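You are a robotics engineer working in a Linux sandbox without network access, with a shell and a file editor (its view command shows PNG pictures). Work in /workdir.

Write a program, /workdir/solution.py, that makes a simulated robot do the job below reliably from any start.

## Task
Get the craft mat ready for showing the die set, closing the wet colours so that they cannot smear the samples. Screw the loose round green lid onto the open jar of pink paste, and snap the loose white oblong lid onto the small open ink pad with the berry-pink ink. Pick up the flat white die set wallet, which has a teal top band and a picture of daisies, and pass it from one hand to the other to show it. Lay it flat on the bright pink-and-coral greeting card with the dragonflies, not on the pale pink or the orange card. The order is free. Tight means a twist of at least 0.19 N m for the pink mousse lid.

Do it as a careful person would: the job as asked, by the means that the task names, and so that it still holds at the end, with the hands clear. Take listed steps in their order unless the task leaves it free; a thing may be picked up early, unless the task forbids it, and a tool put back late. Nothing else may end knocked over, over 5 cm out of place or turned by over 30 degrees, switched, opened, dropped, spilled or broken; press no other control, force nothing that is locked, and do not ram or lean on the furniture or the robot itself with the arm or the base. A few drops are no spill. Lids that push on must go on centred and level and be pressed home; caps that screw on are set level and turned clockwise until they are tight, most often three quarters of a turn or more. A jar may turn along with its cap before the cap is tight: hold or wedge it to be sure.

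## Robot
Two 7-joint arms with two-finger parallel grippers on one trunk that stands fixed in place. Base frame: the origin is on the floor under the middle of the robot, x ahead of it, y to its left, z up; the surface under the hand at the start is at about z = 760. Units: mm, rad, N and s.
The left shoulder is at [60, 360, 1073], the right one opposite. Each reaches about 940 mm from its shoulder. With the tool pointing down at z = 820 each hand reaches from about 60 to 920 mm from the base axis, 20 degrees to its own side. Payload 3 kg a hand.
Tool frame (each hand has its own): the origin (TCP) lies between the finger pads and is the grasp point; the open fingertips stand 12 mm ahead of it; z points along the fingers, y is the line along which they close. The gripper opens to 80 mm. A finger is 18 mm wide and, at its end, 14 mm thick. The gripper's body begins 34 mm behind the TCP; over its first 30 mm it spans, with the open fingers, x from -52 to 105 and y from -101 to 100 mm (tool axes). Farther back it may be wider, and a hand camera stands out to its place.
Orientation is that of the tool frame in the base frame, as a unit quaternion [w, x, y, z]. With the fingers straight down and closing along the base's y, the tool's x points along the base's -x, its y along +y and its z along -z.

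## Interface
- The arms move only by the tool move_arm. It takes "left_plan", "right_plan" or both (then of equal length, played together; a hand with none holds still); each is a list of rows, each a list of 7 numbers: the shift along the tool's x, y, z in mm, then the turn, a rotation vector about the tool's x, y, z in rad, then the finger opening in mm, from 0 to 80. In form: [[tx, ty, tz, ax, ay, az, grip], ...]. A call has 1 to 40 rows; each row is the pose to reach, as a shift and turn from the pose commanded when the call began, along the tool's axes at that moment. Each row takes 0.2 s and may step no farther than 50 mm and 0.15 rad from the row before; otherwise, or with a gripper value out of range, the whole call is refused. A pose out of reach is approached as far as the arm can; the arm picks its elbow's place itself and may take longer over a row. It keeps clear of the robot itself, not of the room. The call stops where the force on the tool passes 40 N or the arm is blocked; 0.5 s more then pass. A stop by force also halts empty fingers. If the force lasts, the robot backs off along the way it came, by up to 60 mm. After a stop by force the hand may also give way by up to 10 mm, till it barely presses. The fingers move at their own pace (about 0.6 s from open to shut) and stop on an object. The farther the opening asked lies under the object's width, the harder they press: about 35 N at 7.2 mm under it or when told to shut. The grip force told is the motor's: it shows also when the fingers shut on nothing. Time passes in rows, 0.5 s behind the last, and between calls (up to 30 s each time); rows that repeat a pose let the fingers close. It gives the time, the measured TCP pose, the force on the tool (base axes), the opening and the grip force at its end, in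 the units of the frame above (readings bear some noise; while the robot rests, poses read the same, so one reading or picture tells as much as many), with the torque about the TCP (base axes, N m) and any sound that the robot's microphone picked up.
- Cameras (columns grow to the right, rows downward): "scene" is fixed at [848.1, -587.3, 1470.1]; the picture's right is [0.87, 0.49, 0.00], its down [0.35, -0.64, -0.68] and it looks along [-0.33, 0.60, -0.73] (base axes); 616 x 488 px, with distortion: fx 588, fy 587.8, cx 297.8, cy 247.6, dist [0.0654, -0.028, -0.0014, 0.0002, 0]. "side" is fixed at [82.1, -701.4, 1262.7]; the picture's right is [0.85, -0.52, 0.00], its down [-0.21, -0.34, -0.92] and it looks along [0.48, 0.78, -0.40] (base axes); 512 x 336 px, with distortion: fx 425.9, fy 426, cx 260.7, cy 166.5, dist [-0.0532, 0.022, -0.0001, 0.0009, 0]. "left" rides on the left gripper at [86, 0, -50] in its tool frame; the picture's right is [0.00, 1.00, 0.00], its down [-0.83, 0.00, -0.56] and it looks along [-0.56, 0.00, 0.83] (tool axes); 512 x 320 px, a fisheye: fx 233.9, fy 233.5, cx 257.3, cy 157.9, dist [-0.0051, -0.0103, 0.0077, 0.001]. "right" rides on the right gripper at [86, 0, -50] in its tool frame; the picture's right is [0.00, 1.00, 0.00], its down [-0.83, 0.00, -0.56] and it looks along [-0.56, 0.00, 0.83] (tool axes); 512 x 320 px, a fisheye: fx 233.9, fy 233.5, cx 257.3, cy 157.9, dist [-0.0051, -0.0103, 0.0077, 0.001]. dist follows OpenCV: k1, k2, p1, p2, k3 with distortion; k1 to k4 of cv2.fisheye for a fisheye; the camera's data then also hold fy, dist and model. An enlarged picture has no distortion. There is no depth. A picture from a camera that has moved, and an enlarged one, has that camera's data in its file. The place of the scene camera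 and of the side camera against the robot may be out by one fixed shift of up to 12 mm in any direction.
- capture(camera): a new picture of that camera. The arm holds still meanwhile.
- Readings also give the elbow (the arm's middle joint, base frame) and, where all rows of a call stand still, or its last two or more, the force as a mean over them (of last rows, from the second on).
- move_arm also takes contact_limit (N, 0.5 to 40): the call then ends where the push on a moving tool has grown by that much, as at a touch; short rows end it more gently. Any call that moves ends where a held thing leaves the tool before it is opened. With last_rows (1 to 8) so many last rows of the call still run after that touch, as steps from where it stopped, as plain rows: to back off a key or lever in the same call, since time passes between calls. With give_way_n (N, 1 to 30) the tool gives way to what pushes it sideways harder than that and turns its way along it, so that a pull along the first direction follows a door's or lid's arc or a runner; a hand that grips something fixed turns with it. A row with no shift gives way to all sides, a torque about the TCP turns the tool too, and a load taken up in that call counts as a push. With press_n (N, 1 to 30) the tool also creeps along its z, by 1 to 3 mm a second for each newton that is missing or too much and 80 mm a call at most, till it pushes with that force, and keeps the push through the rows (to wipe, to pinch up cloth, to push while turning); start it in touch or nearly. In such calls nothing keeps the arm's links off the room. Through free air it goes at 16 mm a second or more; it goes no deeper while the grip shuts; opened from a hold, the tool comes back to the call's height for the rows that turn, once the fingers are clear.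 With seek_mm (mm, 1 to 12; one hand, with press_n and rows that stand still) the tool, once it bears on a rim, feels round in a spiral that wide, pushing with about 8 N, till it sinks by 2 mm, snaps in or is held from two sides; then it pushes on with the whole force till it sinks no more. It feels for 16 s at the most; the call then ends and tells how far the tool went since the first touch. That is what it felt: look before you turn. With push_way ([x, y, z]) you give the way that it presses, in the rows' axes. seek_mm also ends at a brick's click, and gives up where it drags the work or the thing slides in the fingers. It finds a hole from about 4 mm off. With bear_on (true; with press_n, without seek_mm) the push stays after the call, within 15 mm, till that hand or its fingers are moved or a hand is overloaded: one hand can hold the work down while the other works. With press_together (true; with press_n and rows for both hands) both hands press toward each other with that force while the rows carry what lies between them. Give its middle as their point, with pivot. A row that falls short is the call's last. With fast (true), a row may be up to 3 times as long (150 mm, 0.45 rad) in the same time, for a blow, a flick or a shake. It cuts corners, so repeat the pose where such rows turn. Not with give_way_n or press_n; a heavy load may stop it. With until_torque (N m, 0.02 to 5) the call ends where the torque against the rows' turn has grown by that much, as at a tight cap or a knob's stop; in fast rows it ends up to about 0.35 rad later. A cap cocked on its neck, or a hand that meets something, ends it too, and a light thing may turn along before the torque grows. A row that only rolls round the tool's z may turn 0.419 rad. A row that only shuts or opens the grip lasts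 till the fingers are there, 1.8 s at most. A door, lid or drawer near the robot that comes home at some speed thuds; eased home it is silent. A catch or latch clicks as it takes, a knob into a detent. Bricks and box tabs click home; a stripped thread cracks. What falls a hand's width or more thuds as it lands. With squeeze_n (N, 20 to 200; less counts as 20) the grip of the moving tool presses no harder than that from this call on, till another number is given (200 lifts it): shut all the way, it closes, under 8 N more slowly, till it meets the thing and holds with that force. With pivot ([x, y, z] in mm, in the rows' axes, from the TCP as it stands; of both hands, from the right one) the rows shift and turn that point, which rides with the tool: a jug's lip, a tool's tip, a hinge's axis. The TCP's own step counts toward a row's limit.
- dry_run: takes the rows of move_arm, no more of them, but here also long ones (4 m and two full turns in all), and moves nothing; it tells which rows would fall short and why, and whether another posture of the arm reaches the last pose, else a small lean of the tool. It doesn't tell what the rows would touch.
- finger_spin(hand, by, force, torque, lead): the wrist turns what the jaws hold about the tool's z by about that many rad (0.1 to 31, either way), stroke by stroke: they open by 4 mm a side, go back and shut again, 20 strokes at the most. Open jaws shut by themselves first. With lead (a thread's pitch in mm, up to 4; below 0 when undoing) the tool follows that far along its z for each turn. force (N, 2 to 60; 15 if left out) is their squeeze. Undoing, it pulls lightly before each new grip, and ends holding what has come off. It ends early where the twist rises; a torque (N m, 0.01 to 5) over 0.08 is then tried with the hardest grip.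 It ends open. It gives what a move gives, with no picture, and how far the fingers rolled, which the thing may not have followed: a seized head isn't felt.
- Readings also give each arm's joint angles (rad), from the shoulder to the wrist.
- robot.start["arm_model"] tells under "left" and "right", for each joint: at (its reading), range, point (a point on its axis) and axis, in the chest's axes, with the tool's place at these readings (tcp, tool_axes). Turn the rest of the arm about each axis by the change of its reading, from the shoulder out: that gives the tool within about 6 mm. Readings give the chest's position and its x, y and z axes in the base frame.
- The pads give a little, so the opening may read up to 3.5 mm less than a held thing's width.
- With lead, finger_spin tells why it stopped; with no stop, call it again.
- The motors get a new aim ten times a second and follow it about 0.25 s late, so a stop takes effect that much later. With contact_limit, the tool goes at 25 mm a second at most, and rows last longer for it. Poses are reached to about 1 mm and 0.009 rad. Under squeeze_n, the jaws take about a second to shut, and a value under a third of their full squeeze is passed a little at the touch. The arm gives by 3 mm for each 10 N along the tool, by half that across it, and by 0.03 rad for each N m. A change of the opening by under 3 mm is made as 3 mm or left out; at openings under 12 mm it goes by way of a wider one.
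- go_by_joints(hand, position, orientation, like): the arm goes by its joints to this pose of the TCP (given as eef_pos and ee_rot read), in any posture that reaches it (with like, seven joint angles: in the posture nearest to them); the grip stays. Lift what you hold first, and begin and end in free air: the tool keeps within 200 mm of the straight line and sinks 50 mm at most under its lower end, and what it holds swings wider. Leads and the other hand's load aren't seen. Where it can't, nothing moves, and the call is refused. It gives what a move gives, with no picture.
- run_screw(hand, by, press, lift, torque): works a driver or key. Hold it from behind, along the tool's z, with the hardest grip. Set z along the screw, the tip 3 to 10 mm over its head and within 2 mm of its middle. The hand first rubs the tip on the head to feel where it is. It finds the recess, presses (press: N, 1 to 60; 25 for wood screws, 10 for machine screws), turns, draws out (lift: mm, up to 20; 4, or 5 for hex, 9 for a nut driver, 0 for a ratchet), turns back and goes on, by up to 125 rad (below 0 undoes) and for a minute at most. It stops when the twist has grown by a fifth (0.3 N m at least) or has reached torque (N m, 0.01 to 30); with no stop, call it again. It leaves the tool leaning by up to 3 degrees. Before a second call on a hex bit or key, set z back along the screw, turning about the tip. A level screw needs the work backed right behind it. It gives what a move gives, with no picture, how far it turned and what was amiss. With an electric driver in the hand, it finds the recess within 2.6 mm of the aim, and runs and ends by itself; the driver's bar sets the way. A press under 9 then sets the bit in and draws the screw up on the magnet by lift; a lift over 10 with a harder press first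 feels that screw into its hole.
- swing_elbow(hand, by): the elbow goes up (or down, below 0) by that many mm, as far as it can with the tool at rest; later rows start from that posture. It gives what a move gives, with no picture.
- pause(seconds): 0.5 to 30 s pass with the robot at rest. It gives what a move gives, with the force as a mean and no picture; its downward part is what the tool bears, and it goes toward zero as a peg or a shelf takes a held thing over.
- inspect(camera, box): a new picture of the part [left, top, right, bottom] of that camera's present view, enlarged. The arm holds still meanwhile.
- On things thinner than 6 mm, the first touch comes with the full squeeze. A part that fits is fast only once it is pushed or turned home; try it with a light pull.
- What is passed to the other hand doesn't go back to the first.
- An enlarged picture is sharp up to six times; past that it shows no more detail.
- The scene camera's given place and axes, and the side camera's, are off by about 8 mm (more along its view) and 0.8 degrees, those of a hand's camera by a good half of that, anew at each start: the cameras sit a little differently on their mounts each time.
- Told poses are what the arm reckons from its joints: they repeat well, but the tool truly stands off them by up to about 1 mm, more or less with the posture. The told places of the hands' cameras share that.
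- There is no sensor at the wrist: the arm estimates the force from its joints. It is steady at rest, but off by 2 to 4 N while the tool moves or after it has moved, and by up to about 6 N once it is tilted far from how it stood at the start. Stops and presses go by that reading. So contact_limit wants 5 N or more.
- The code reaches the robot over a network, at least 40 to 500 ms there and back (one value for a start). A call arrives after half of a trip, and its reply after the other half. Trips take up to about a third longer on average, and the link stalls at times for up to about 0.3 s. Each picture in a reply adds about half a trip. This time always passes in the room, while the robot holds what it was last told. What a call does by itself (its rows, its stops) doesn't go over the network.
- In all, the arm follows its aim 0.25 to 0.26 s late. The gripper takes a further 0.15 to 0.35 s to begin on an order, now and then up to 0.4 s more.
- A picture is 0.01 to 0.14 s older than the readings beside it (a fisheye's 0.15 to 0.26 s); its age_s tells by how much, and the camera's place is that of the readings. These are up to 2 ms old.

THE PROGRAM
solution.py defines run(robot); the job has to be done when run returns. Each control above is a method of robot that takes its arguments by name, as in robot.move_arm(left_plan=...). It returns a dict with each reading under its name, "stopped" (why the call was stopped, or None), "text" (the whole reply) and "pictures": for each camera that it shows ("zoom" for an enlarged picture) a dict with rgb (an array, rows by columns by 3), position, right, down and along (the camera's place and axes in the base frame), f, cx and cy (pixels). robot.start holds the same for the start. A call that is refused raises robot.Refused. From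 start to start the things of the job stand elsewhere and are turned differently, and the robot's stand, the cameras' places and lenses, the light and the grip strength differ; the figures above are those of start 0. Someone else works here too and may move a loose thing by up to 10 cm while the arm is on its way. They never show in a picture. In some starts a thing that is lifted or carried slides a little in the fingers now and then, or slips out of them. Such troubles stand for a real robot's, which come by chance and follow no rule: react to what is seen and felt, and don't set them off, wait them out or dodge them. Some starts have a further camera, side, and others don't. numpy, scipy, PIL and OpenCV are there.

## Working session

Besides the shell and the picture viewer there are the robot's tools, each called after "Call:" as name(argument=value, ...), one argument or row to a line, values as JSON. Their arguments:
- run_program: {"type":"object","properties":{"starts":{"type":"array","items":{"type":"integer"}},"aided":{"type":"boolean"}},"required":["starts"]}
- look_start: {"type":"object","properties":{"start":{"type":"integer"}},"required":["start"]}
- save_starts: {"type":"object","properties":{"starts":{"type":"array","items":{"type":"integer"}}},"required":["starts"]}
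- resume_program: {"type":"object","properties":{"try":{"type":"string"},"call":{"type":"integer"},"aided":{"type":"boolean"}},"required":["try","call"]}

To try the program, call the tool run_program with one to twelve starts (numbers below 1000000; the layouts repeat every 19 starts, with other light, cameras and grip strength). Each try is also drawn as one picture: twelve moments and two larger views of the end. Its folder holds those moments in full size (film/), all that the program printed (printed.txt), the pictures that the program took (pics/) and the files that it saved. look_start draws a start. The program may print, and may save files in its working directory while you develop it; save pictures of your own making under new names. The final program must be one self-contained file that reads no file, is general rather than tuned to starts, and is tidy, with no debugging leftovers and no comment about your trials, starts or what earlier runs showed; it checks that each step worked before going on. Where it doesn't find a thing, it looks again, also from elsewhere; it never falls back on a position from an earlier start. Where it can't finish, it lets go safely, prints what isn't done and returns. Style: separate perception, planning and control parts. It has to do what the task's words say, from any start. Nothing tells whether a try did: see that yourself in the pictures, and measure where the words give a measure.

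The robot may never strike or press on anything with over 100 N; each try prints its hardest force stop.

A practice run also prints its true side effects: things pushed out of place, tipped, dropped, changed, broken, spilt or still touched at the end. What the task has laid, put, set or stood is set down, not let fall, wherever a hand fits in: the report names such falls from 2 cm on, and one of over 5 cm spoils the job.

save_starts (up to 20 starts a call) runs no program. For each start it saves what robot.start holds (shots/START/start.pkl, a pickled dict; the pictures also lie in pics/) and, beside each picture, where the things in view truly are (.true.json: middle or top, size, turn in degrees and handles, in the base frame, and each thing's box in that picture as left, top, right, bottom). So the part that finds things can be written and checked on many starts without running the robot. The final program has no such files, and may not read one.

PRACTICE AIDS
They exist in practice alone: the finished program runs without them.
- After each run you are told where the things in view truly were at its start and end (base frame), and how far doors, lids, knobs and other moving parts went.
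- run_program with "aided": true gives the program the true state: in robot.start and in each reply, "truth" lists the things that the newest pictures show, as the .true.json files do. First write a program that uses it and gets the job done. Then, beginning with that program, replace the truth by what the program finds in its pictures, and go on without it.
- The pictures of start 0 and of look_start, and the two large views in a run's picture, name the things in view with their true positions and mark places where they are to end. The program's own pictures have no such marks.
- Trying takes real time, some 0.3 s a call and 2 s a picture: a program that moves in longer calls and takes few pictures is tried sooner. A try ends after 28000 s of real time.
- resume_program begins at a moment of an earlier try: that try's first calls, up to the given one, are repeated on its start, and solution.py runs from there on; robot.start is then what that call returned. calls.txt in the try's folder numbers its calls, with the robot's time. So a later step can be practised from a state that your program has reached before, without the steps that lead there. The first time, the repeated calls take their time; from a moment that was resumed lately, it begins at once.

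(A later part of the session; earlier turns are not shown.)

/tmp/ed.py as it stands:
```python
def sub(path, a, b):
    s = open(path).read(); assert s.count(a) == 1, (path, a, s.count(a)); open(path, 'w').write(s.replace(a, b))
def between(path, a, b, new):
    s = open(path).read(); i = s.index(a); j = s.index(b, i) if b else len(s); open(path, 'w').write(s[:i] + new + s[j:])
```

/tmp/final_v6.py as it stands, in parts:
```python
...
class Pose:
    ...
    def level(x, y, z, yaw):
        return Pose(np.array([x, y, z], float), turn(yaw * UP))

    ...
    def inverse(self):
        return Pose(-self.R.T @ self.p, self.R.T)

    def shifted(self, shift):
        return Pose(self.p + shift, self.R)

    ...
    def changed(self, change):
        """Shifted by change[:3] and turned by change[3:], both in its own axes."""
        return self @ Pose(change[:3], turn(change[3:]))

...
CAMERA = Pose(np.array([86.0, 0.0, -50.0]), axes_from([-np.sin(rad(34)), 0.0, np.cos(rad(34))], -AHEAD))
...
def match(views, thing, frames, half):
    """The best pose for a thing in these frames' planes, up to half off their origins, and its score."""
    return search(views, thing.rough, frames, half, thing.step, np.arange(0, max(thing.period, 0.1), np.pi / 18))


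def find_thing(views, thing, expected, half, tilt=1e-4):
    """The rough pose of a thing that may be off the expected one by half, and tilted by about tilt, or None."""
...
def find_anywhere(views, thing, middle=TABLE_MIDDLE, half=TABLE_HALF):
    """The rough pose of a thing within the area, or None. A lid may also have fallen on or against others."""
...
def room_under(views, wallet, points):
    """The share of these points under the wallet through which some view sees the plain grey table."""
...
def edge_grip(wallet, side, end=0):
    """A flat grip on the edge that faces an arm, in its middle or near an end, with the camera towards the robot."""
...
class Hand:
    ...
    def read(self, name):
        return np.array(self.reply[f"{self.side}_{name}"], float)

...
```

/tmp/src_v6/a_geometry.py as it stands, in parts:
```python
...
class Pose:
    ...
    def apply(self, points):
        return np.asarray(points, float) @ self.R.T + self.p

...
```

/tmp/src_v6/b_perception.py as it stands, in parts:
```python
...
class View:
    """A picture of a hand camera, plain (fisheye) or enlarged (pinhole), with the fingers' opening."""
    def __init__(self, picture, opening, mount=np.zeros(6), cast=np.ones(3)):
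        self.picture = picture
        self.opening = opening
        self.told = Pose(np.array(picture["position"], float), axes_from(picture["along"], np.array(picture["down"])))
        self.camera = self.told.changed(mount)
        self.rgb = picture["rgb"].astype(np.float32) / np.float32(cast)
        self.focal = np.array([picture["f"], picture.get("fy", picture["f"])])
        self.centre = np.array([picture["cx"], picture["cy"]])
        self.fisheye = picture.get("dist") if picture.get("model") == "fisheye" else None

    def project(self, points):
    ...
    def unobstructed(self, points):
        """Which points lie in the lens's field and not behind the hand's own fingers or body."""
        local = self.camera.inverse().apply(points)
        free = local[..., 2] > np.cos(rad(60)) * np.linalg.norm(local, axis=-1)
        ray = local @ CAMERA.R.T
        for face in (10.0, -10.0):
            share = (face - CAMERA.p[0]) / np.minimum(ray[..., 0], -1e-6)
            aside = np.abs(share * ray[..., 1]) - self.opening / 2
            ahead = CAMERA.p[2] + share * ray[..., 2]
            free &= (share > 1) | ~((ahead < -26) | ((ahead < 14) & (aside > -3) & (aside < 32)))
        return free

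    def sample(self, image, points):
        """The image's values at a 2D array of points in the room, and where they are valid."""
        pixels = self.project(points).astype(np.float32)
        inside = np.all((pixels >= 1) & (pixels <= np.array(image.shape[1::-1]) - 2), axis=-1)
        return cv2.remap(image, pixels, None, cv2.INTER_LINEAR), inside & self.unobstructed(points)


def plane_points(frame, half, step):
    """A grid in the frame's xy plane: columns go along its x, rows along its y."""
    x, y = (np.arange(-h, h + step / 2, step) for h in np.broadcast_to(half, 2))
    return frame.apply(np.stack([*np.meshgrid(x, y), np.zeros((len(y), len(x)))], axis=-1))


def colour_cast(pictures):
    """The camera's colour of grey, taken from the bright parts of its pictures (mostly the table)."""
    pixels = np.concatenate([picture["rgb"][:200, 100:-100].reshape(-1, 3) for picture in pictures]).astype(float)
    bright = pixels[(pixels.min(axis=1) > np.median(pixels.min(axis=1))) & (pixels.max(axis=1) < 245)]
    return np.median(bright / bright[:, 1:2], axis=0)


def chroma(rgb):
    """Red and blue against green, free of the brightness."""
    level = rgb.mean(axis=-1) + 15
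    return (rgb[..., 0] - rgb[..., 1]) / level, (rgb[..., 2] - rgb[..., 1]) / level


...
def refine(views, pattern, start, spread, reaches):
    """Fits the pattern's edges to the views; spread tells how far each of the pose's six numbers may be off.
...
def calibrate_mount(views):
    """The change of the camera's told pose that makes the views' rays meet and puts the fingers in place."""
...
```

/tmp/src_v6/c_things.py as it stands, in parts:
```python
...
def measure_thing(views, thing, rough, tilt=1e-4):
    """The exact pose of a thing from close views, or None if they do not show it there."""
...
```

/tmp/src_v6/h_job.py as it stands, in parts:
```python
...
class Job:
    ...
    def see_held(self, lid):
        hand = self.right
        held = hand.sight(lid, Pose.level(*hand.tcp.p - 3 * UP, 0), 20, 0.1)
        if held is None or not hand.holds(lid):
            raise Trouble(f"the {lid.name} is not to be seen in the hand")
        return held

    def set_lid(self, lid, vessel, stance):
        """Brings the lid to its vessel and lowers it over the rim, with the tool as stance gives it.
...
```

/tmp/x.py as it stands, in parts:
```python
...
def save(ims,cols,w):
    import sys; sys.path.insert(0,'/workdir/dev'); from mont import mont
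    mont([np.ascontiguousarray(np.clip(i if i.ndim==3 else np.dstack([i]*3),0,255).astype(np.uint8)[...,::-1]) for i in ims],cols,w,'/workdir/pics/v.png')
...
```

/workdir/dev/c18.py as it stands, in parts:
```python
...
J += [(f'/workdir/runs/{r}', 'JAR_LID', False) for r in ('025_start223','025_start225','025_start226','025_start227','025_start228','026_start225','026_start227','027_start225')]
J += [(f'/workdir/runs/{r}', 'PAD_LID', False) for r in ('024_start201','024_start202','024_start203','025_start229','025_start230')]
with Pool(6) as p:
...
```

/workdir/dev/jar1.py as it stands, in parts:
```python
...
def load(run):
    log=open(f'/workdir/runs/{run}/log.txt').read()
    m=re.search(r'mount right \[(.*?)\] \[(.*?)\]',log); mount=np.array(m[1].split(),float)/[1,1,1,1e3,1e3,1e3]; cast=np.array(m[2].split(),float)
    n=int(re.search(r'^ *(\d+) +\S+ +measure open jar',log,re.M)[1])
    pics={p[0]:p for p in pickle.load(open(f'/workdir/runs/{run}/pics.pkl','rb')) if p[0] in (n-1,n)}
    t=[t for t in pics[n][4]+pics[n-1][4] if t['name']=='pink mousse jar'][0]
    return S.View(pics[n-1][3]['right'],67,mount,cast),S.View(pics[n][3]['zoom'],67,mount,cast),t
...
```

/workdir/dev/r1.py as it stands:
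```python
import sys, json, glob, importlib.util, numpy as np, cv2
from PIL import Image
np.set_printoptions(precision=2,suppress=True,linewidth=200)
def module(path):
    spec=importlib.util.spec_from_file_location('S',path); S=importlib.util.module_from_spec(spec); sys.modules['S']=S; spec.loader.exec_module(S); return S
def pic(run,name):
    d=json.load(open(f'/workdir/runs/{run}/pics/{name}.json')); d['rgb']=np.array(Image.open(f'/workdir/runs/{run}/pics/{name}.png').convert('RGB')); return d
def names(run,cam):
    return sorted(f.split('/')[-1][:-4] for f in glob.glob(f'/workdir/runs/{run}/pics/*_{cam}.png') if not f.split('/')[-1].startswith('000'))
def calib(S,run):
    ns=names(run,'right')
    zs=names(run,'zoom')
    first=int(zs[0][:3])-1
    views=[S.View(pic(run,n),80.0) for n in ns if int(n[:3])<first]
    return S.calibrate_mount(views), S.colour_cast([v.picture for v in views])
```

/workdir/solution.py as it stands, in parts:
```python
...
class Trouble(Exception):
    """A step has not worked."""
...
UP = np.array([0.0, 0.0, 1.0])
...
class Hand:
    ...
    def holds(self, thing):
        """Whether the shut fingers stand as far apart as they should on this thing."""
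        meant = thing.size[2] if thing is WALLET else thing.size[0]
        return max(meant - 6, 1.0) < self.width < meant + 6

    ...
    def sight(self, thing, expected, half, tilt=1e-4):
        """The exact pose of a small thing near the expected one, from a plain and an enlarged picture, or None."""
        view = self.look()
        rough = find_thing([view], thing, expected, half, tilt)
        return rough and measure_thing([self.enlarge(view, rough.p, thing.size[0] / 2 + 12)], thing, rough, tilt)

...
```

View /tmp/v.png

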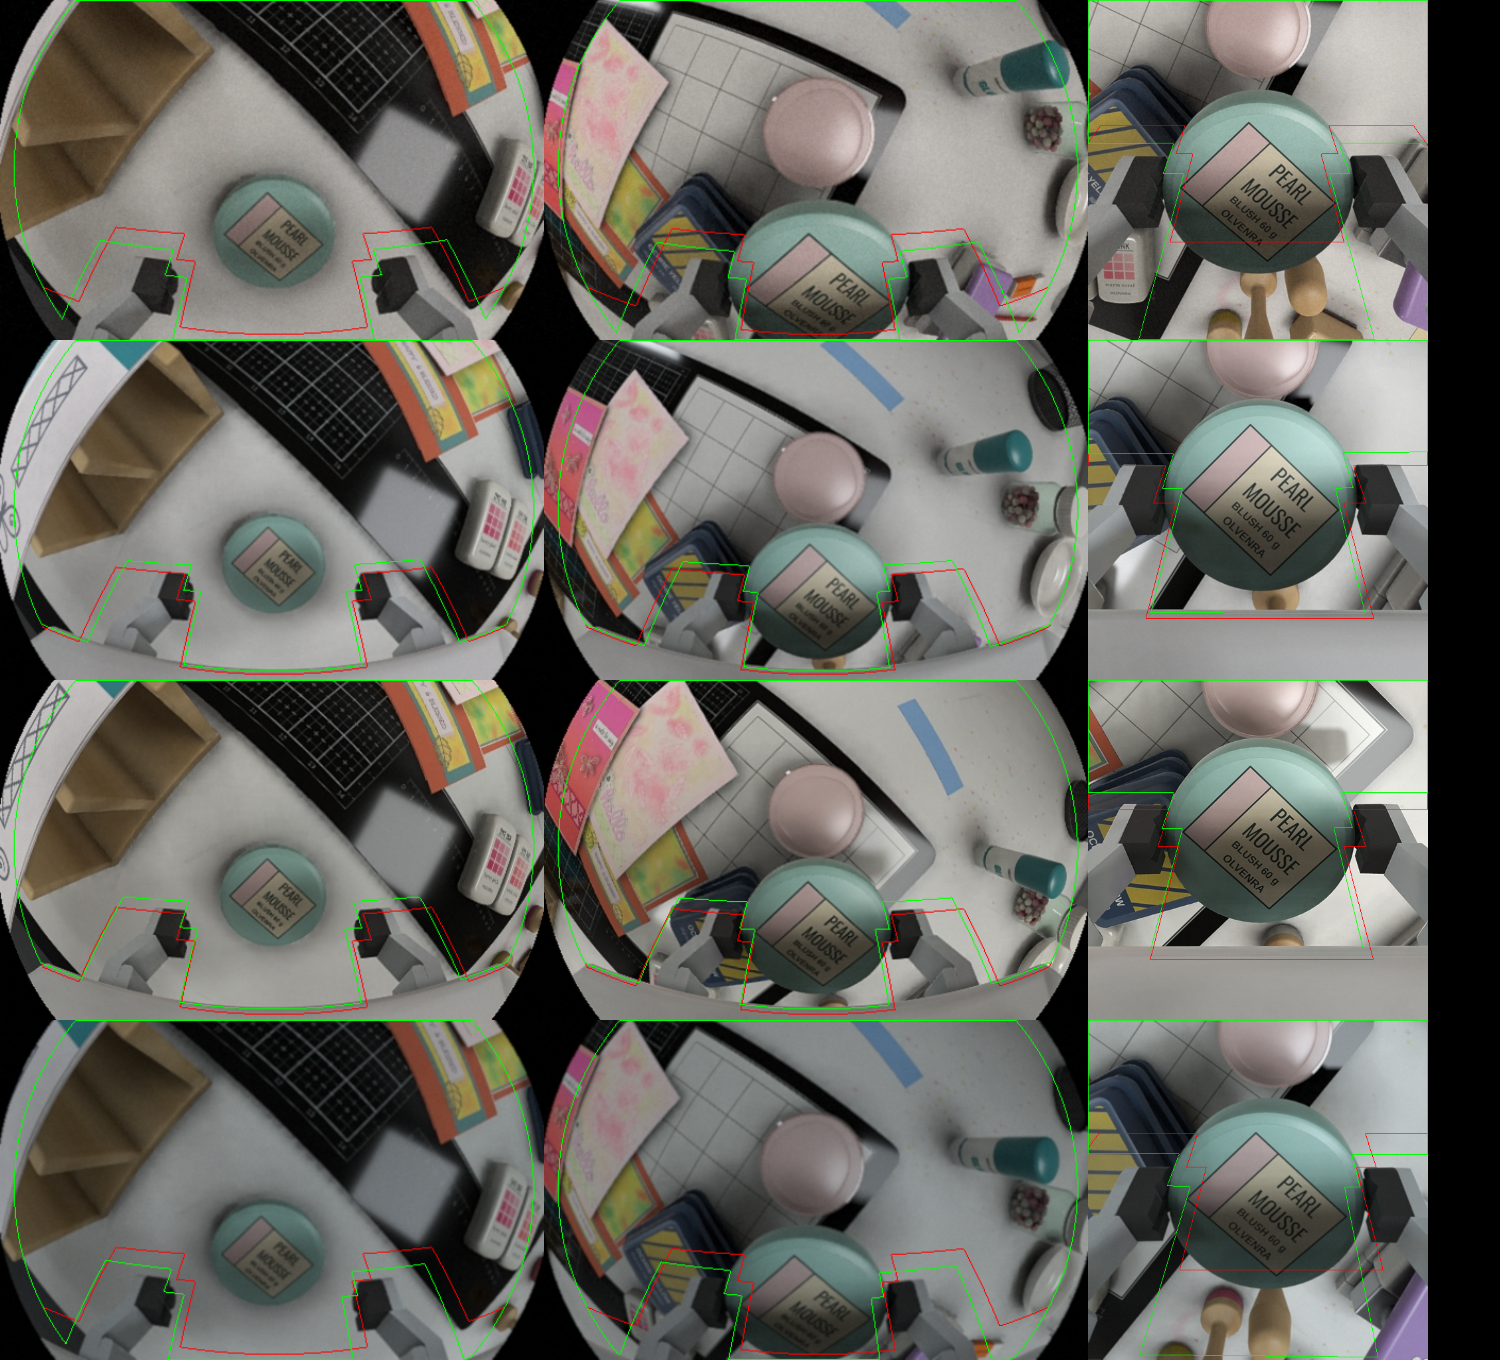

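```bash
cd /workdir; python3 - <<'E'
exec(open('/tmp/ed.py').read())
p='src/b_perception.py'
sub(p,"""        self.camera = self.told.changed(mount)
""","""        self.camera, self.on_hand = self.told.changed(mount), CAMERA.changed(mount)
""")
between(p,"        ray = local @ CAMERA.R.T\n","        return free\n",
"""        eye, ray = self.on_hand.p, local @ self.on_hand.R.T
        for face in (10.0, -10.0):
            share = (face - eye[0]) / np.minimum(ray[..., 0], -1e-6)
            aside = np.abs(eye[1] + share * ray[..., 1]) - self.opening / 2
            ahead = eye[2] + share * ray[..., 2]
            free &= (share > 1) | ~((ahead < -32) | ((ahead < 14) & (aside > -3) & (aside < 32)))
""")
E
cat src/*.py | grep -v '#DEV$' > /tmp/new.py; diff /tmp/final_v6.py /tmp/new.py
cat > /tmp/t.py <<'E'
exec(open('/workdir/dev/r1.py').read())
import re,pickle
which=sys.argv[1]
S=module({'old':'/tmp/final_v6.py','new':'/tmp/new.py'}[which])
out={}
runs=sorted(d.split('/')[-1] for d in glob.glob('/workdir/runs/030_*'))+['029_start433','028_start403','026_start306','024_start203','023_start124']
for run in runs:
    ns=names(run,'right'); zs=names(run,'zoom'); first=int(zs[0][:3])-1
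    R={}; views=[]
    for side in ('left','right'):
        vs=[S.View(pic(run,n),80.0) for n in names(run,side) if int(n[:3])<first][:6 if side=='right' else 5]
        mount,cast=S.calibrate_mount(vs),S.colour_cast([v.picture for v in vs]); R[side]=mount
        views+=[S.View(v.picture,80.0,mount,cast) for v in vs]
    for th in S.THINGS:
        p=S.find_anywhere(views,th); R[th.name]=None if p is None else np.r_[p.p,np.degrees(p.yaw)]
        if th is S.WALLET: R['room']=np.array([S.room_under(views,p,S.plane_points(S.edge_grip(p,'right',e).shifted(-40*S.UP),(15,15),3)) for e in (-1,1)])
    held=[]
    for zn in zs:
        pn=f'{int(zn[:3])-1:03d}_right'
        if pn not in ns: continue
        v=S.View(pic(run,pn),67.,mount,cast); z=S.View(pic(run,zn),67.,mount,cast)
        tcp=v.told@S.CAMERA.inverse()
        c=z.project(tcp.p); h,w=z.rgb.shape[:2]
        if abs(c[0]/w-.5)>.2 or abs(c[1]/h-.5)>.3 or tcp.p[2]<835 : continue
        for th in S.LIDS:
            exp=S.Pose.level(*tcp.p-3*S.UP,0)
            score=S.match([v],th,[exp],20)[1]
            rough=S.find_thing([v],th,exp,20,0.1)
            if rough is None or np.linalg.norm(rough.p-tcp.p)>10: continue
            sp=[3*th.step,3*th.step,4*th.step,0.1,0.1,0.1]
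            r2=S.refine([z],th.rough,rough,sp,th.step*np.array([2.5,1.5]))[0]
            p,share=S.refine([z],th.fine,r2,sp,th.step*np.array([1.5,0.8,0.5]))
            held.append((zn,th.name,score,share,p.p-tcp.p))
    R['held']=held; out[run]=R
    pickle.dump(out,open(f'/tmp/cmp_{which}.pkl','wb'))
E
(OMP_NUM_THREADS=1 python3 -B /tmp/t.py old > /tmp/o_old.txt 2>&1 &  OMP_NUM_THREADS=1 python3 -B /tmp/t.py new > /tmp/o_new.txt 2>&1; wait); cat /tmp/o_old.txt /tmp/o_new.txt
cat > /tmp/t2.py <<'E'
import pickle,numpy as np
np.set_printoptions(precision=2,suppress=True,linewidth=200)
A,B=(pickle.load(open(f'/tmp/cmp_{w}.pkl','rb')) for w in ('old','new'))
for run in A:
    a,b=A[run],B[run]
    print(run,'mount',b['right'][:3],'d',max(np.abs(a[s][:3]-b[s][:3]).max() for s in ('left','right')).round(2),'things d',np.array([np.linalg.norm(a[k][:3]-b[k][:3]) for k in a if k not in('left','right','held','room')]),'room',a['room'],b['room'])
    for x,y in list(zip(a['held'],b['held']))[:3]: print('     ',x[0],y[0],x[1],f'find {x[2]:.2f}->{y[2]:.2f} share {x[3]:.2f}->{y[3]:.2f}',y[4]-x[4])
E
python3 /tmp/t2.py
```

```text
130c130
<         self.camera = self.told.changed(mount)
---
>         self.camera, self.on_hand = self.told.changed(mount), CAMERA.changed(mount)
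149c149
<         ray = local @ CAMERA.R.T
---
>         eye, ray = self.on_hand.p, local @ self.on_hand.R.T
151,154c151,154
<             share = (face - CAMERA.p[0]) / np.minimum(ray[..., 0], -1e-6)
<             aside = np.abs(share * ray[..., 1]) - self.opening / 2
<             ahead = CAMERA.p[2] + share * ray[..., 2]
<             free &= (share > 1) | ~((ahead < -26) | ((ahead < 14) & (aside > -3) & (aside < 32)))
---
>             share = (face - eye[0]) / np.minimum(ray[..., 0], -1e-6)
>             aside = np.abs(eye[1] + share * ray[..., 1]) - self.opening / 2
>             ahead = eye[2] + share * ray[..., 2]
>             free &= (share > 1) | ~((ahead < -32) | ((ahead < 14) & (aside > -3) & (aside < 32)))
030_start457 mount [-1.33 -0.    3.04] d 0.03 things d [0.08 0.07 0.08 0.16 0.02 0.02] room [0. 1.] [0. 1.]
      048_zoom 048_zoom white lid find 0.91->0.91 share 1.00->1.00 [ 0.01 -0.01  0.01]
      085_zoom 085_zoom green lid find 0.78->0.79 share 0.99->0.99 [0.01 0.01 0.01]
030_start461 mount [ 0.33 -3.11 12.67] d 0.01 things d [0.08 0.04 0.08 0.08 0.11 0.  ] room [0. 1.] [0.24 1.  ]
      049_zoom 049_zoom white lid find 0.89->0.89 share 1.00->1.00 [ 0.   -0.01  0.  ]
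      084_zoom 084_zoom green lid find 0.64->0.70 share 0.83->1.00 [ 0.01 -0.    0.  ]
      093_zoom 093_zoom green lid find 0.64->0.70 share 0.83->0.99 [0.01 0.   0.01]
030_start462 mount [-1.36 -1.91 -3.03] d 0.02 things d [0.08 0.08 0.02 0.15 0.04 0.18] room [0.05 1.  ] [0.05 1.  ]
      048_zoom 048_zoom white lid find 0.90->0.90 share 1.00->1.00 [ 0.   -0.01  0.  ]
      082_zoom 082_zoom green lid find 0.85->0.85 share 0.99->0.99 [ 0. -0.  0.]
030_start464 mount [ 2.65  3.38 -5.98] d 0.02 things d [0.04 0.01 0.03 0.09 0.02 0.05] room [0. 1.] [0. 1.]
      049_zoom 049_zoom white lid find 0.88->0.88 share 1.00->1.00 [-0.01  0.   -0.  ]
      084_zoom 084_zoom green lid find 0.86->0.86 share 0.99->0.99 [-0.   -0.01 -0.  ]
030_start466 mount [-1.19  2.09  0.32] d 0.01 things d [0.05 0.05 0.   0.04 0.06 0.04] room [0. 1.] [0. 1.]
      049_zoom 049_zoom white lid find 0.89->0.89 share 1.00->1.00 [-0.   -0.01  0.  ]
      086_zoom 086_zoom green lid find 0.85->0.85 share 0.99->0.99 [ 0. -0.  0.]
030_start467 mount [ 0.27 -3.04 -0.63] d 0.02 things d [0.05 0.04 0.03 0.11 0.07 0.5 ] room [0. 1.] [0. 1.]
      048_zoom 048_zoom white lid find 0.91->0.91 share 1.00->1.00 [ 0.  0. -0.]
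      081_zoom 081_zoom green lid find 0.87->0.87 share 0.99->0.99 [0. 0. 0.]
030_start468 mount [ 1.19 -2.4  -0.25] d 0.01 things d [0.04 0.04 0.04 0.05 0.04 0.06] room [0. 1.] [0. 1.]
      048_zoom 048_zoom white lid find 0.92->0.92 share 1.00->1.00 [ 0.    0.01 -0.  ]
      084_zoom 084_zoom green lid find 0.82->0.82 share 1.00->1.00 [-0.  0. -0.]
030_start470 mount [1.21 0.37 4.68] d 0.02 things d [0.09 0.07 0.07 0.09 0.01 0.08] room [0. 1.] [0. 1.]
      048_zoom 048_zoom white lid find 0.90->0.90 share 1.00->1.00 [ 0.01 -0.01  0.  ]
      083_zoom 083_zoom green lid find 0.84->0.84 share 0.99->0.99 [0.   0.   0.01]
030_start471 mount [-2.    0.09 -3.01] d 0.01 things d [0.07 0.03 0.03 0.38 0.03 0.05] room [0. 1.] [0. 1.]
      050_zoom 050_zoom white lid find 0.88->0.88 share 1.00->1.00 [ 0.01  0.01 -0.  ]
      088_zoom 088_zoom green lid find 0.87->0.88 share 0.99->0.99 [-0.01  0.   -0.  ]
030_start472 mount [-0.12  1.09 -6.51] d 0.02 things d [0.1  0.03 0.09 0.14 0.02 0.02] room [0. 1.] [0. 1.]
      049_zoom 049_zoom white lid find 0.89->0.89 share 1.00->1.00 [ 0.   -0.01  0.  ]
      082_zoom 082_zoom green lid find 0.84->0.85 share 1.00->1.00 [0.   0.   0.01]
030_start473 mount [-3.48 -2.03  0.39] d 0.01 things d [0.08 0.02 0.02 0.04 0.01 0.35] room [0.02 1.  ] [0.06 1.  ]
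      049_zoom 049_zoom white lid find 0.71->0.71 share 1.00->1.00 [-0.    0.01 -0.  ]
      083_zoom 083_zoom green lid find 0.83->0.85 share 1.00->1.00 [-0.  0. -0.]
030_start474 mount [-0.04 -1.88  3.99] d 0.01 things d [0.08 0.01 0.02 0.11 0.01 0.1 ] room [0. 1.] [0. 1.]
      048_zoom 048_zoom white lid find 0.88->0.88 share 1.00->1.00 [-0.    0.01 -0.01]
      082_zoom 082_zoom green lid find 0.81->0.82 share 1.00->1.00 [-0.  0.  0.]
029_start433 mount [  2.05   1.27 -10.54] d 0.01 things d [0.13 0.08 0.02 1.74 0.03 0.08] room [0. 1.] [0. 1.]
      049_zoom 049_zoom white lid find 0.88->0.88 share 1.00->1.00 [-0.  0. -0.]
      086_zoom 086_zoom green lid find 0.90->0.91 share 0.99->0.99 [-0. -0. -0.]
028_start403 mount [ 1.32  3.61 -9.3 ] d 0.01 things d [0.05 0.02 0.03 0.15 0.06 0.22] room [0. 1.] [0. 1.]
      049_zoom 049_zoom white lid find 0.88->0.88 share 1.00->1.00 [-0.  0. -0.]
      087_zoom 087_zoom green lid find 0.90->0.90 share 0.99->0.99 [-0. -0. -0.]
026_start306 mount [ 6.28 -6.66  2.94] d 0.01 things d [0.08 0.02 0.04 0.02 0.12 0.07] room [0. 1.] [0.12 1.  ]
      049_zoom 049_zoom white lid find 0.89->0.89 share 1.00->1.00 [ 0.   -0.01  0.  ]
      093_zoom 093_zoom green lid find 0.70->0.80 share 0.95->1.00 [-0.  0. -0.]
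024_start203 mount [ 0.9   1.83 -8.86] d 0.01 things d [0.04 0.01 0.03 0.11 0.02 0.01] room [0.22 1.  ] [0. 1.]
      051_zoom 051_zoom white lid find 0.89->0.89 share 0.99->0.99 [ 0.01 -0.01  0.01]
      113_zoom 113_zoom white lid find 0.86->0.86 share 1.00->1.00 [ 0. -0.  0.]
023_start124 mount [ 3.17  0.62 10.38] d 0.01 things d [0.09 0.03 0.01 0.1  0.12 0.8 ] room [0. 1.] [0. 1.]
      047_zoom 047_zoom white lid find 0.88->0.88 share 1.00->1.00 [ 0.01 -0.01  0.01]
      079_zoom 079_zoom green lid find 0.81->0.86 share 1.00->1.00 [-0.  0.  0.]
```

```bash
cd /workdir; for d in runs/030_*; do echo "$d recoveries: $(awk '$4=="pause"&&p=="pause"{printf "%s ",$1}{p=$4}' $d/calls.txt) | pauses $(grep -c pause $d/calls.txt) captures $(grep -c capture $d/calls.txt) inspects $(grep -c inspect $d/calls.txt) joints $(grep -c joints $d/calls.txt)"; done
cat > /tmp/t.py <<'E'
exec(open('/workdir/dev/r1.py').read())
import re,pickle
S=module('/tmp/new.py')
B=pickle.load(open('/tmp/cmp_new.pkl','rb'))
for run,R in B.items():
    ns=names(run,'right'); first=int(names(run,'zoom')[0][:3])-1
    cast=S.colour_cast([pic(run,n) for n in ns if int(n[:3])<first][:6])
    s=run
    for zn,name,score,share,p in R['held'][:3]:
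        th=[t for t in S.LIDS if t.name==name][0]
        z=S.View(pic(run,zn),67.,R['right'],cast); tcp=z.told@S.CAMERA.inverse(); exp=S.Pose.level(*tcp.p-3*S.UP,0)
        sc=S.match([z],th,[exp],20)[1]
        rough=S.find_thing([z],th,exp,20,0.1); q=rough and S.measure_thing([z],th,rough,0.1)
        s+=f' | {name} {score:.2f}->{sc:.2f} d={np.linalg.norm(q.p-tcp.p-p):.2f}' if q else f' | {name} NONE'
    print(s)
E
python3 -B /tmp/t.py
```

```text
runs/030_start457 recoveries:  | pauses 8 captures 37 inspects 17 joints 28
runs/030_start461 recoveries: 70 78 86 135 142  | pauses 19 captures 60 inspects 29 joints 42
runs/030_start462 recoveries:  | pauses 9 captures 38 inspects 18 joints 28
runs/030_start464 recoveries:  | pauses 9 captures 38 inspects 18 joints 28
runs/030_start466 recoveries:  | pauses 8 captures 38 inspects 18 joints 28
runs/030_start467 recoveries:  | pauses 9 captures 38 inspects 18 joints 28
runs/030_start468 recoveries:  | pauses 9 captures 38 inspects 18 joints 28
runs/030_start470 recoveries:  | pauses 9 captures 38 inspects 18 joints 28
runs/030_start471 recoveries:  | pauses 9 captures 38 inspects 18 joints 28
runs/030_start472 recoveries:  | pauses 9 captures 38 inspects 18 joints 28
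runs/030_start473 recoveries:  | pauses 9 captures 38 inspects 18 joints 28
runs/030_start474 recoveries:  | pauses 8 captures 37 inspects 17 joints 28
030_start457 | white lid 0.91->0.87 d=0.00 | green lid 0.79->0.83 d=0.10
030_start461 | white lid 0.89->0.87 d=0.01 | green lid 0.70->0.85 d=0.01 | green lid 0.70->0.84 d=0.01
030_start462 | white lid 0.90->0.87 d=0.10 | green lid 0.85->0.86 d=0.00
030_start464 | white lid 0.88->0.85 d=0.10 | green lid 0.86->0.88 d=0.01
030_start466 | white lid 0.89->0.84 d=0.01 | green lid 0.85->0.87 d=0.00
030_start467 | white lid 0.91->0.80 d=0.01 | green lid 0.87->0.88 d=0.09
030_start468 | white lid 0.92->0.86 d=0.00 | green lid 0.82->0.87 d=0.00
030_start470 | white lid 0.90->0.87 d=0.11 | green lid 0.84->0.86 d=0.11
030_start471 | white lid 0.88->0.85 d=0.00 | green lid 0.88->0.89 d=0.00
030_start472 | white lid 0.89->0.82 d=0.11 | green lid 0.85->0.87 d=0.01
030_start473 | white lid 0.71->0.69 d=0.01 | green lid 0.85->0.85 d=0.00
030_start474 | white lid 0.88->0.86 d=0.02 | green lid 0.82->0.84 d=0.11
029_start433 | white lid 0.88->0.83 d=0.10 | green lid 0.91->0.92 d=0.10
028_start403 | white lid 0.88->0.84 d=0.00 | green lid 0.90->0.89 d=0.00
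026_start306 | white lid 0.89->0.85 d=0.00 | green lid 0.80->0.84 d=0.01
024_start203 | white lid 0.89->0.80 d=0.02 | white lid 0.86->0.83 d=0.10
023_start124 | white lid 0.88->0.86 d=0.00 | green lid 0.86->0.86 d=0.10
```

```bash
cd /workdir; cat > /tmp/t.py <<'E'
exec(open('/workdir/dev/r1.py').read())
import re,pickle
S=module('/tmp/new.py')
B=pickle.load(open('/tmp/cmp_new.pkl','rb'))
ims=[]
for run in ('030_start473','030_start474','030_start467'):
    R=B[run]
    ns=names(run,'right'); first=int(names(run,'zoom')[0][:3])-1
    cast=S.colour_cast([pic(run,n) for n in ns if int(n[:3])<first][:6])
    zn=R['held'][0][0]; th=S.PAD_LID
    z=S.View(pic(run,zn),67.,R['right'],cast); tcp=z.told@S.CAMERA.inverse(); exp=S.Pose.level(*tcp.p-3*S.UP,0)
    q=S.measure_thing([z],th,S.find_thing([z],th,exp,20,0.1),0.1)
    pts=q.apply([[S.SWATCHES_X+8.35*i,8.35*j,0] for i in (-1,0,1) for j in (-1,0,1)])[None]
    c=z.sample(cv2.GaussianBlur(z.rgb,None,2),pts)[0][0]; r,b=S.chroma(c)
    print(run,cast,'\n hue',np.degrees(np.arctan2(b,r)),'\n str',np.hypot(r,b),'\n lvl',c.mean(1))
    f=th.rough.colour(z.rgb)
    ims.append(np.vstack([cv2.resize(z.picture['rgb'],(400,400)),cv2.resize(np.uint8(np.dstack([f]*3)*255),(400,400))]))
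Image.fromarray(np.hstack(ims)).save('/tmp/v.png')
E
python3 -B /tmp/t.py
```

```text
030_start473 [1.02 1.   0.94] 
 hue [15.62 16.47 15.82 15.2  15.72 16.   13.33 14.49 15.28] 
 str [0.61 0.82 1.   0.42 0.59 0.77 0.25 0.41 0.57] 
 lvl [ 93.83  83.35  70.12 104.97  96.29  77.12 114.09 102.65  85.22]
030_start474 [1.04 1.   0.94] 
 hue [15.19 16.31 14.84 14.81 15.44 15.56 13.5  14.8  14.39] 
 str [0.6  0.78 0.87 0.41 0.57 0.68 0.25 0.41 0.52] 
 lvl [100.59  87.11  75.16 115.54 100.57  82.49 125.14 109.6   85.64]
030_start467 [1.02 1.   0.97] 
 hue [15.8  16.36 15.37 14.74 15.75 16.18 13.48 15.02 15.46] 
 str [0.61 0.77 0.87 0.42 0.58 0.7  0.25 0.4  0.52] 
 lvl [ 92.2   81.11  69.42 105.44  93.57  76.71 114.45  99.43  78.62]
```

View /tmp/v.png

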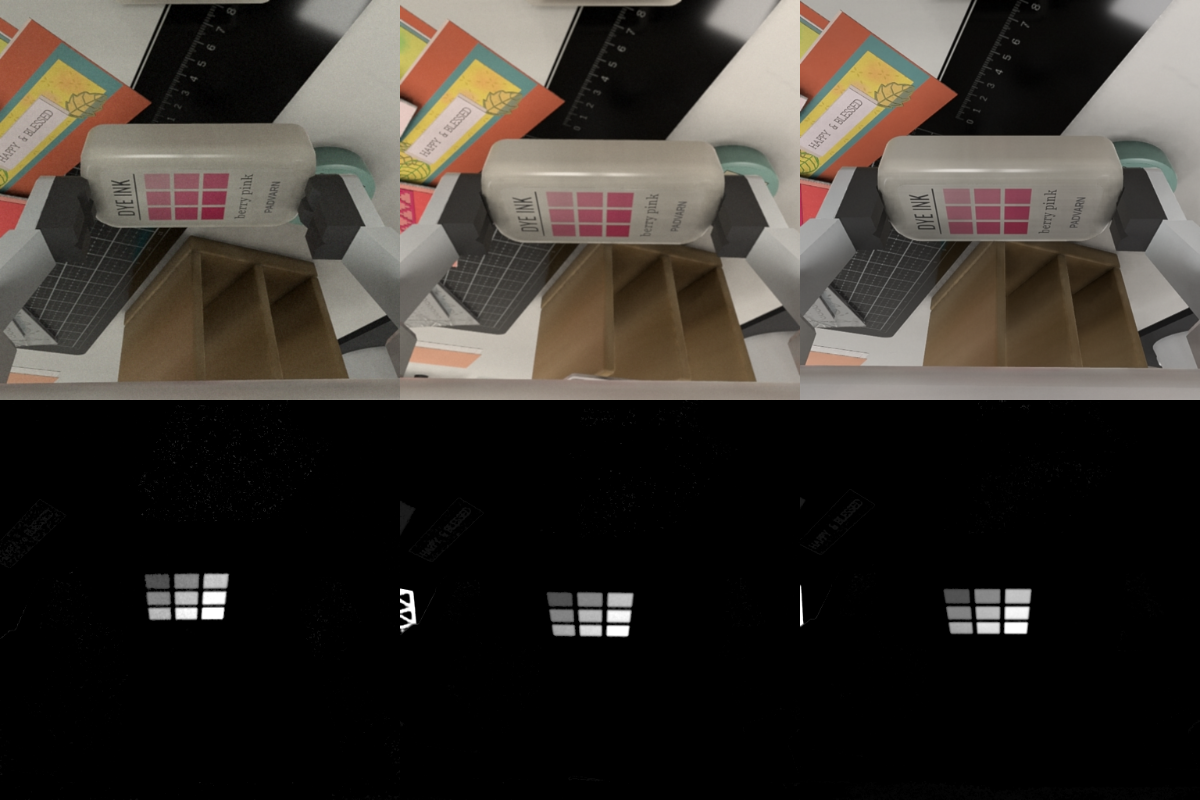

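```bash
cd /workdir; cat > /tmp/t.py <<'E'
exec(open('/workdir/dev/r1.py').read())
import re,pickle
S=module('/tmp/new.py')
B=pickle.load(open('/tmp/cmp_new.pkl','rb'))
for run in ('030_start473','030_start474','030_start461','030_start457','024_start203'):
    R=B[run]
    ns=names(run,'right'); first=int(names(run,'zoom')[0][:3])-1
    cast=S.colour_cast([pic(run,n) for n in ns if int(n[:3])<first][:6])
    for zn,name,score,share,p in R['held'][:2]:
        th=[t for t in S.LIDS if t.name==name][0]
        z=S.View(pic(run,zn),67.,R['right'],cast); v=S.View(pic(run,f'{int(zn[:3])-1:03d}_right'),67.,R['right'],cast); tcp=z.told@S.CAMERA.inverse()
        hs=(-15,-12,-9,-6,-3,0,3,6)
        print(run,name,p,'plain',np.array([S.match([v],th,[S.Pose.level(*tcp.p+h*S.UP,0)],20)[1] for h in hs]),'zoom',np.array([S.match([z],th,[S.Pose.level(*tcp.p+h*S.UP,0)],20)[1] for h in hs]))
E
python3 -B /tmp/t.py; grep -n "find_thing\|match(" src/*.py
```

```text
030_start473 white lid [-0.71  0.2  -8.6 ] plain [0.84 0.88 0.89 0.81 0.71 0.63 0.55 0.49] zoom [0.75 0.83 0.84 0.76 0.69 0.6  0.51 0.46]
030_start473 green lid [ 0.53 -0.53 -1.98] plain [0.5  0.57 0.66 0.78 0.85 0.82 0.72 0.58] zoom [0.49 0.57 0.67 0.78 0.85 0.83 0.72 0.57]
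030_start474 white lid [-0.34 -0.64 -1.71] plain [0.55 0.66 0.78 0.87 0.88 0.83 0.73 0.63] zoom [0.3  0.49 0.63 0.78 0.86 0.81 0.71 0.59]
030_start474 green lid [ 0.75 -0.57 -2.56] plain [0.53 0.58 0.68 0.78 0.82 0.77 0.65 0.5 ] zoom [0.53 0.59 0.69 0.8  0.84 0.77 0.64 0.5 ]
030_start461 white lid [-0.27 -0.67 -1.26] plain [0.42 0.57 0.7  0.83 0.89 0.84 0.72 0.6 ] zoom [0.3  0.39 0.57 0.72 0.87 0.84 0.69 0.58]
030_start461 green lid [ 0.04 -0.82 -1.49] plain [0.41 0.45 0.54 0.64 0.7  0.69 0.6  0.47] zoom [0.47 0.54 0.62 0.75 0.85 0.82 0.71 0.54]
030_start457 white lid [-0.75  0.15 -1.27] plain [0.44 0.59 0.73 0.85 0.91 0.87 0.77 0.67] zoom [0.27 0.42 0.6  0.77 0.87 0.83 0.72 0.62]
030_start457 green lid [ 0.99 -0.32 -4.62] plain [0.53 0.61 0.74 0.81 0.79 0.7  0.58 0.45] zoom [0.53 0.62 0.76 0.85 0.83 0.74 0.61 0.47]
024_start203 white lid [-0.98  0.47 -3.32] plain [0.71 0.8  0.87 0.89 0.89 0.82 0.75 0.67] zoom [0.5  0.63 0.71 0.82 0.8  0.77 0.68 0.61]
024_start203 white lid [-0.99  0.24 -3.55] plain [0.73 0.81 0.87 0.89 0.86 0.79 0.72 0.63] zoom [0.53 0.64 0.76 0.78 0.83 0.75 0.68 0.59]
src/c_things.py:47:def match(views, thing, frames, half):
src/c_things.py:52:def find_thing(views, thing, expected, half, tilt=1e-4):
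src/c_things.py:54:    pose, score = match(views, thing, [expected], half)
src/c_things.py:68:    pose, score = match(views, thing, levels(thing.floors), half)
src/c_things.py:70:        pose, score = match(views, thing, levels(range(3, 70, 12)), half)
src/c_things.py:74:        leant, leant_score = match(views, thing, frames, 20)
src/c_things.py:76:            return find_thing(views, thing, leant, 10, 0.1)
src/c_things.py:77:    return find_thing(views, thing, pose, 10)
src/g_hand.py:160:        rough = find_thing([view], thing, expected, half, tilt)
src/g_hand.py:176:        rough = find_thing(views, thing, expected, 130, tilt)
src/h_job.py:274:            self.note(CARD, find_thing([hand.look()], CARD, expected, 130))
```

```bash
cd /workdir; python3 - <<'E'
exec(open('/tmp/ed.py').read())
between('src/h_job.py',"    def see_held(self, lid):\n","    def set_lid(",
'''    def see_held(self, lid):
        """The pose of the lid in the hand, where it may have slid down or up."""
        hand = self.right
        for depth in (3, 10, -3):
            held = hand.sight(lid, Pose.level(*hand.tcp.p - depth * UP, 0), 20, 0.1)
            if held and hand.holds(lid):
                return held
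        raise Trouble(f"the {lid.name} is not to be seen in the hand")

''')
E
bash dev/build.sh final; diff /tmp/final_v6.py solution.py; awk 'length>120' solution.py | wc -l; cp solution.py /tmp/final_v7.py; rm -rf /tmp/src_v7; cp -r src /tmp/src_v7
```

```text
130c130
<         self.camera = self.told.changed(mount)
---
>         self.camera, self.on_hand = self.told.changed(mount), CAMERA.changed(mount)
149c149
<         ray = local @ CAMERA.R.T
---
>         eye, ray = self.on_hand.p, local @ self.on_hand.R.T
151,154c151,154
<             share = (face - CAMERA.p[0]) / np.minimum(ray[..., 0], -1e-6)
<             aside = np.abs(share * ray[..., 1]) - self.opening / 2
<             ahead = CAMERA.p[2] + share * ray[..., 2]
<             free &= (share > 1) | ~((ahead < -26) | ((ahead < 14) & (aside > -3) & (aside < 32)))
---
>             share = (face - eye[0]) / np.minimum(ray[..., 0], -1e-6)
>             aside = np.abs(eye[1] + share * ray[..., 1]) - self.opening / 2
>             ahead = eye[2] + share * ray[..., 2]
>             free &= (share > 1) | ~((ahead < -32) | ((ahead < 14) & (aside > -3) & (aside < 32)))
1135a1136
>         """The pose of the lid in the hand, where it may have slid down or up."""
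1137,1140c1138,1142
<         held = hand.sight(lid, Pose.level(*hand.tcp.p - 3 * UP, 0), 20, 0.1)
<         if held is None or not hand.holds(lid):
<             raise Trouble(f"the {lid.name} is not to be seen in the hand")
<         return held
---
>         for depth in (3, 10, -3):
>             held = hand.sight(lid, Pose.level(*hand.tcp.p - depth * UP, 0), 20, 0.1)
>             if held and hand.holds(lid):
>                 return held
>         raise Trouble(f"the {lid.name} is not to be seen in the hand")
0
```

Call:
run_program(
  starts=[461],
)

```text
start 461: the program ran to its end; ended at 453 s after 239 calls; force stops 0; side effects: none; picture: runs/031_start461/film.png
truly, at the start (base frame, mm): pink mousse jar middle [825.0, -208.0, 784.0], turned 16.0 degrees; pink dye ink pad middle [589.0, -157.0, 773.0], turned -66.0 degrees; die set wallet middle [412.0, 130.0, 848.0], turned -90.0 degrees; dragonfly greeting card middle [696.0, 99.0, 769.0], turned -85.0 degrees; yellow blending tool middle [560.0, -305.0, 796.0], turned -90.0 degrees; flower folder flap middle [689.0, 254.0, 774.0], turned to -0.0 degrees (shut 0.0, open 178.0); flower embossing folder middle [689.0, 254.0, 772.0], turned -68.0 degrees; die wallet cover middle [412.0, 130.0, 850.0], turned to -0.0 degrees (shut 0.0, open 178.0); leaf folder flap middle [657.0, 289.0, 769.0], turned to -0.0 degrees (shut 0.0, open 178.0); pink dye pad lid middle [450.0, -170.0, 766.0], turned -90.0 degrees; leaf embossing folder middle [657.0, 289.0, 767.0], turned -59.0 degrees; coral dye pad lid middle [606.0, -194.0, 778.0], turned -66.0 degrees; flower folder sleeve middle [719.0, 266.0, 773.0], turned -68.0 degrees; dragonfly greeting card front middle [696.0,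 99.0, 771.0], turned to -0.0 degrees (shut 0.0, open 178.0); leaf folder sleeve middle [684.0, 305.0, 768.0], turned -59.0 degrees; coral dye ink pad middle [606.0, -194.0, 773.0], turned -66.0 degrees
truly, at the end (base frame, mm): pink mousse jar middle [826.0, -208.0, 784.0], turned -40.0 degrees; pink dye ink pad middle [589.0, -157.0, 773.0], turned -66.0 degrees; die set wallet middle [697.0, 93.0, 775.0], turned -86.0 degrees; dragonfly greeting card middle [696.0, 99.0, 770.0], turned -84.0 degrees; wooden stamp middle [535.0, -405.0, 772.0], turned -82.0 degrees; yellow blending tool middle [560.0, -305.0, 796.0], turned -90.0 degrees; wooden stamp middle [600.0, -390.0, 772.0], turned -96.0 degrees; pink blending tool middle [630.0, -305.0, 796.0], turned -90.0 degrees; peach card blank front middle [610.0, 515.0, 764.0], turned to 2.4 degrees (shut 0.0, open 178.0); cream card panel middle [595.0, -535.0, 760.0], turned -87.0 degrees; peach card blank middle [610.0, 515.0, 760.0], turned -92.0 degrees; wooden card rack middle [440.0, 130.0, 803.0], turned -90.0 degrees; leaf folder flap middle [657.0, 289.0, 769.0], turned to -0.0 degrees (shut 0.0, open 178.0); leaf embossing folder middle [657.0, 289.0, 767.0], turned -59.0 degrees; coral dye pad lid middle [606.0, -194.0, 778.0], turned -66.0 degrees; white blending tool middle [700.0, -302.0, 796.0], turned -90.0 degrees
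truly, parts that move: flower folder flap turns from 0 (shut) to 178 (open) degrees: -0 at the start, -0 to -0 on the way, -0 at the end; die wallet cover turns from 0 (shut) to 178 (open) degrees: -0 at the start, -0 to -0 on the way, -0 at the end; leaf folder flap turns from 0 (shut) to 178 (open) degrees: -0 at the start, -0 to -0 on the way, -0 at the end; dragonfly greeting card front turns from 0 (shut) to 178 (open) degrees: -0 at the start, -0 to -0 on the way, -0 at the end; pale pink greeting card front turns from 0 (shut) to 178 (open) degrees: -0 at the start, -0 to -0 on the way, -0 at the end; orange card flap turns from 0 (shut) to 178 (open) degrees: -0 at the start, -0 to -0 on the way, -0 at the end; peach card blank front turns from 0 (shut) to 178 (open) degrees: 2.4 at the start, 2.4 to 2.4 on the way, 2.4 at the end; punch lever turns from 0 (shut) to 15 (open) degrees: -0 at the start, -0 to -0 on the way, -0 at the end
```

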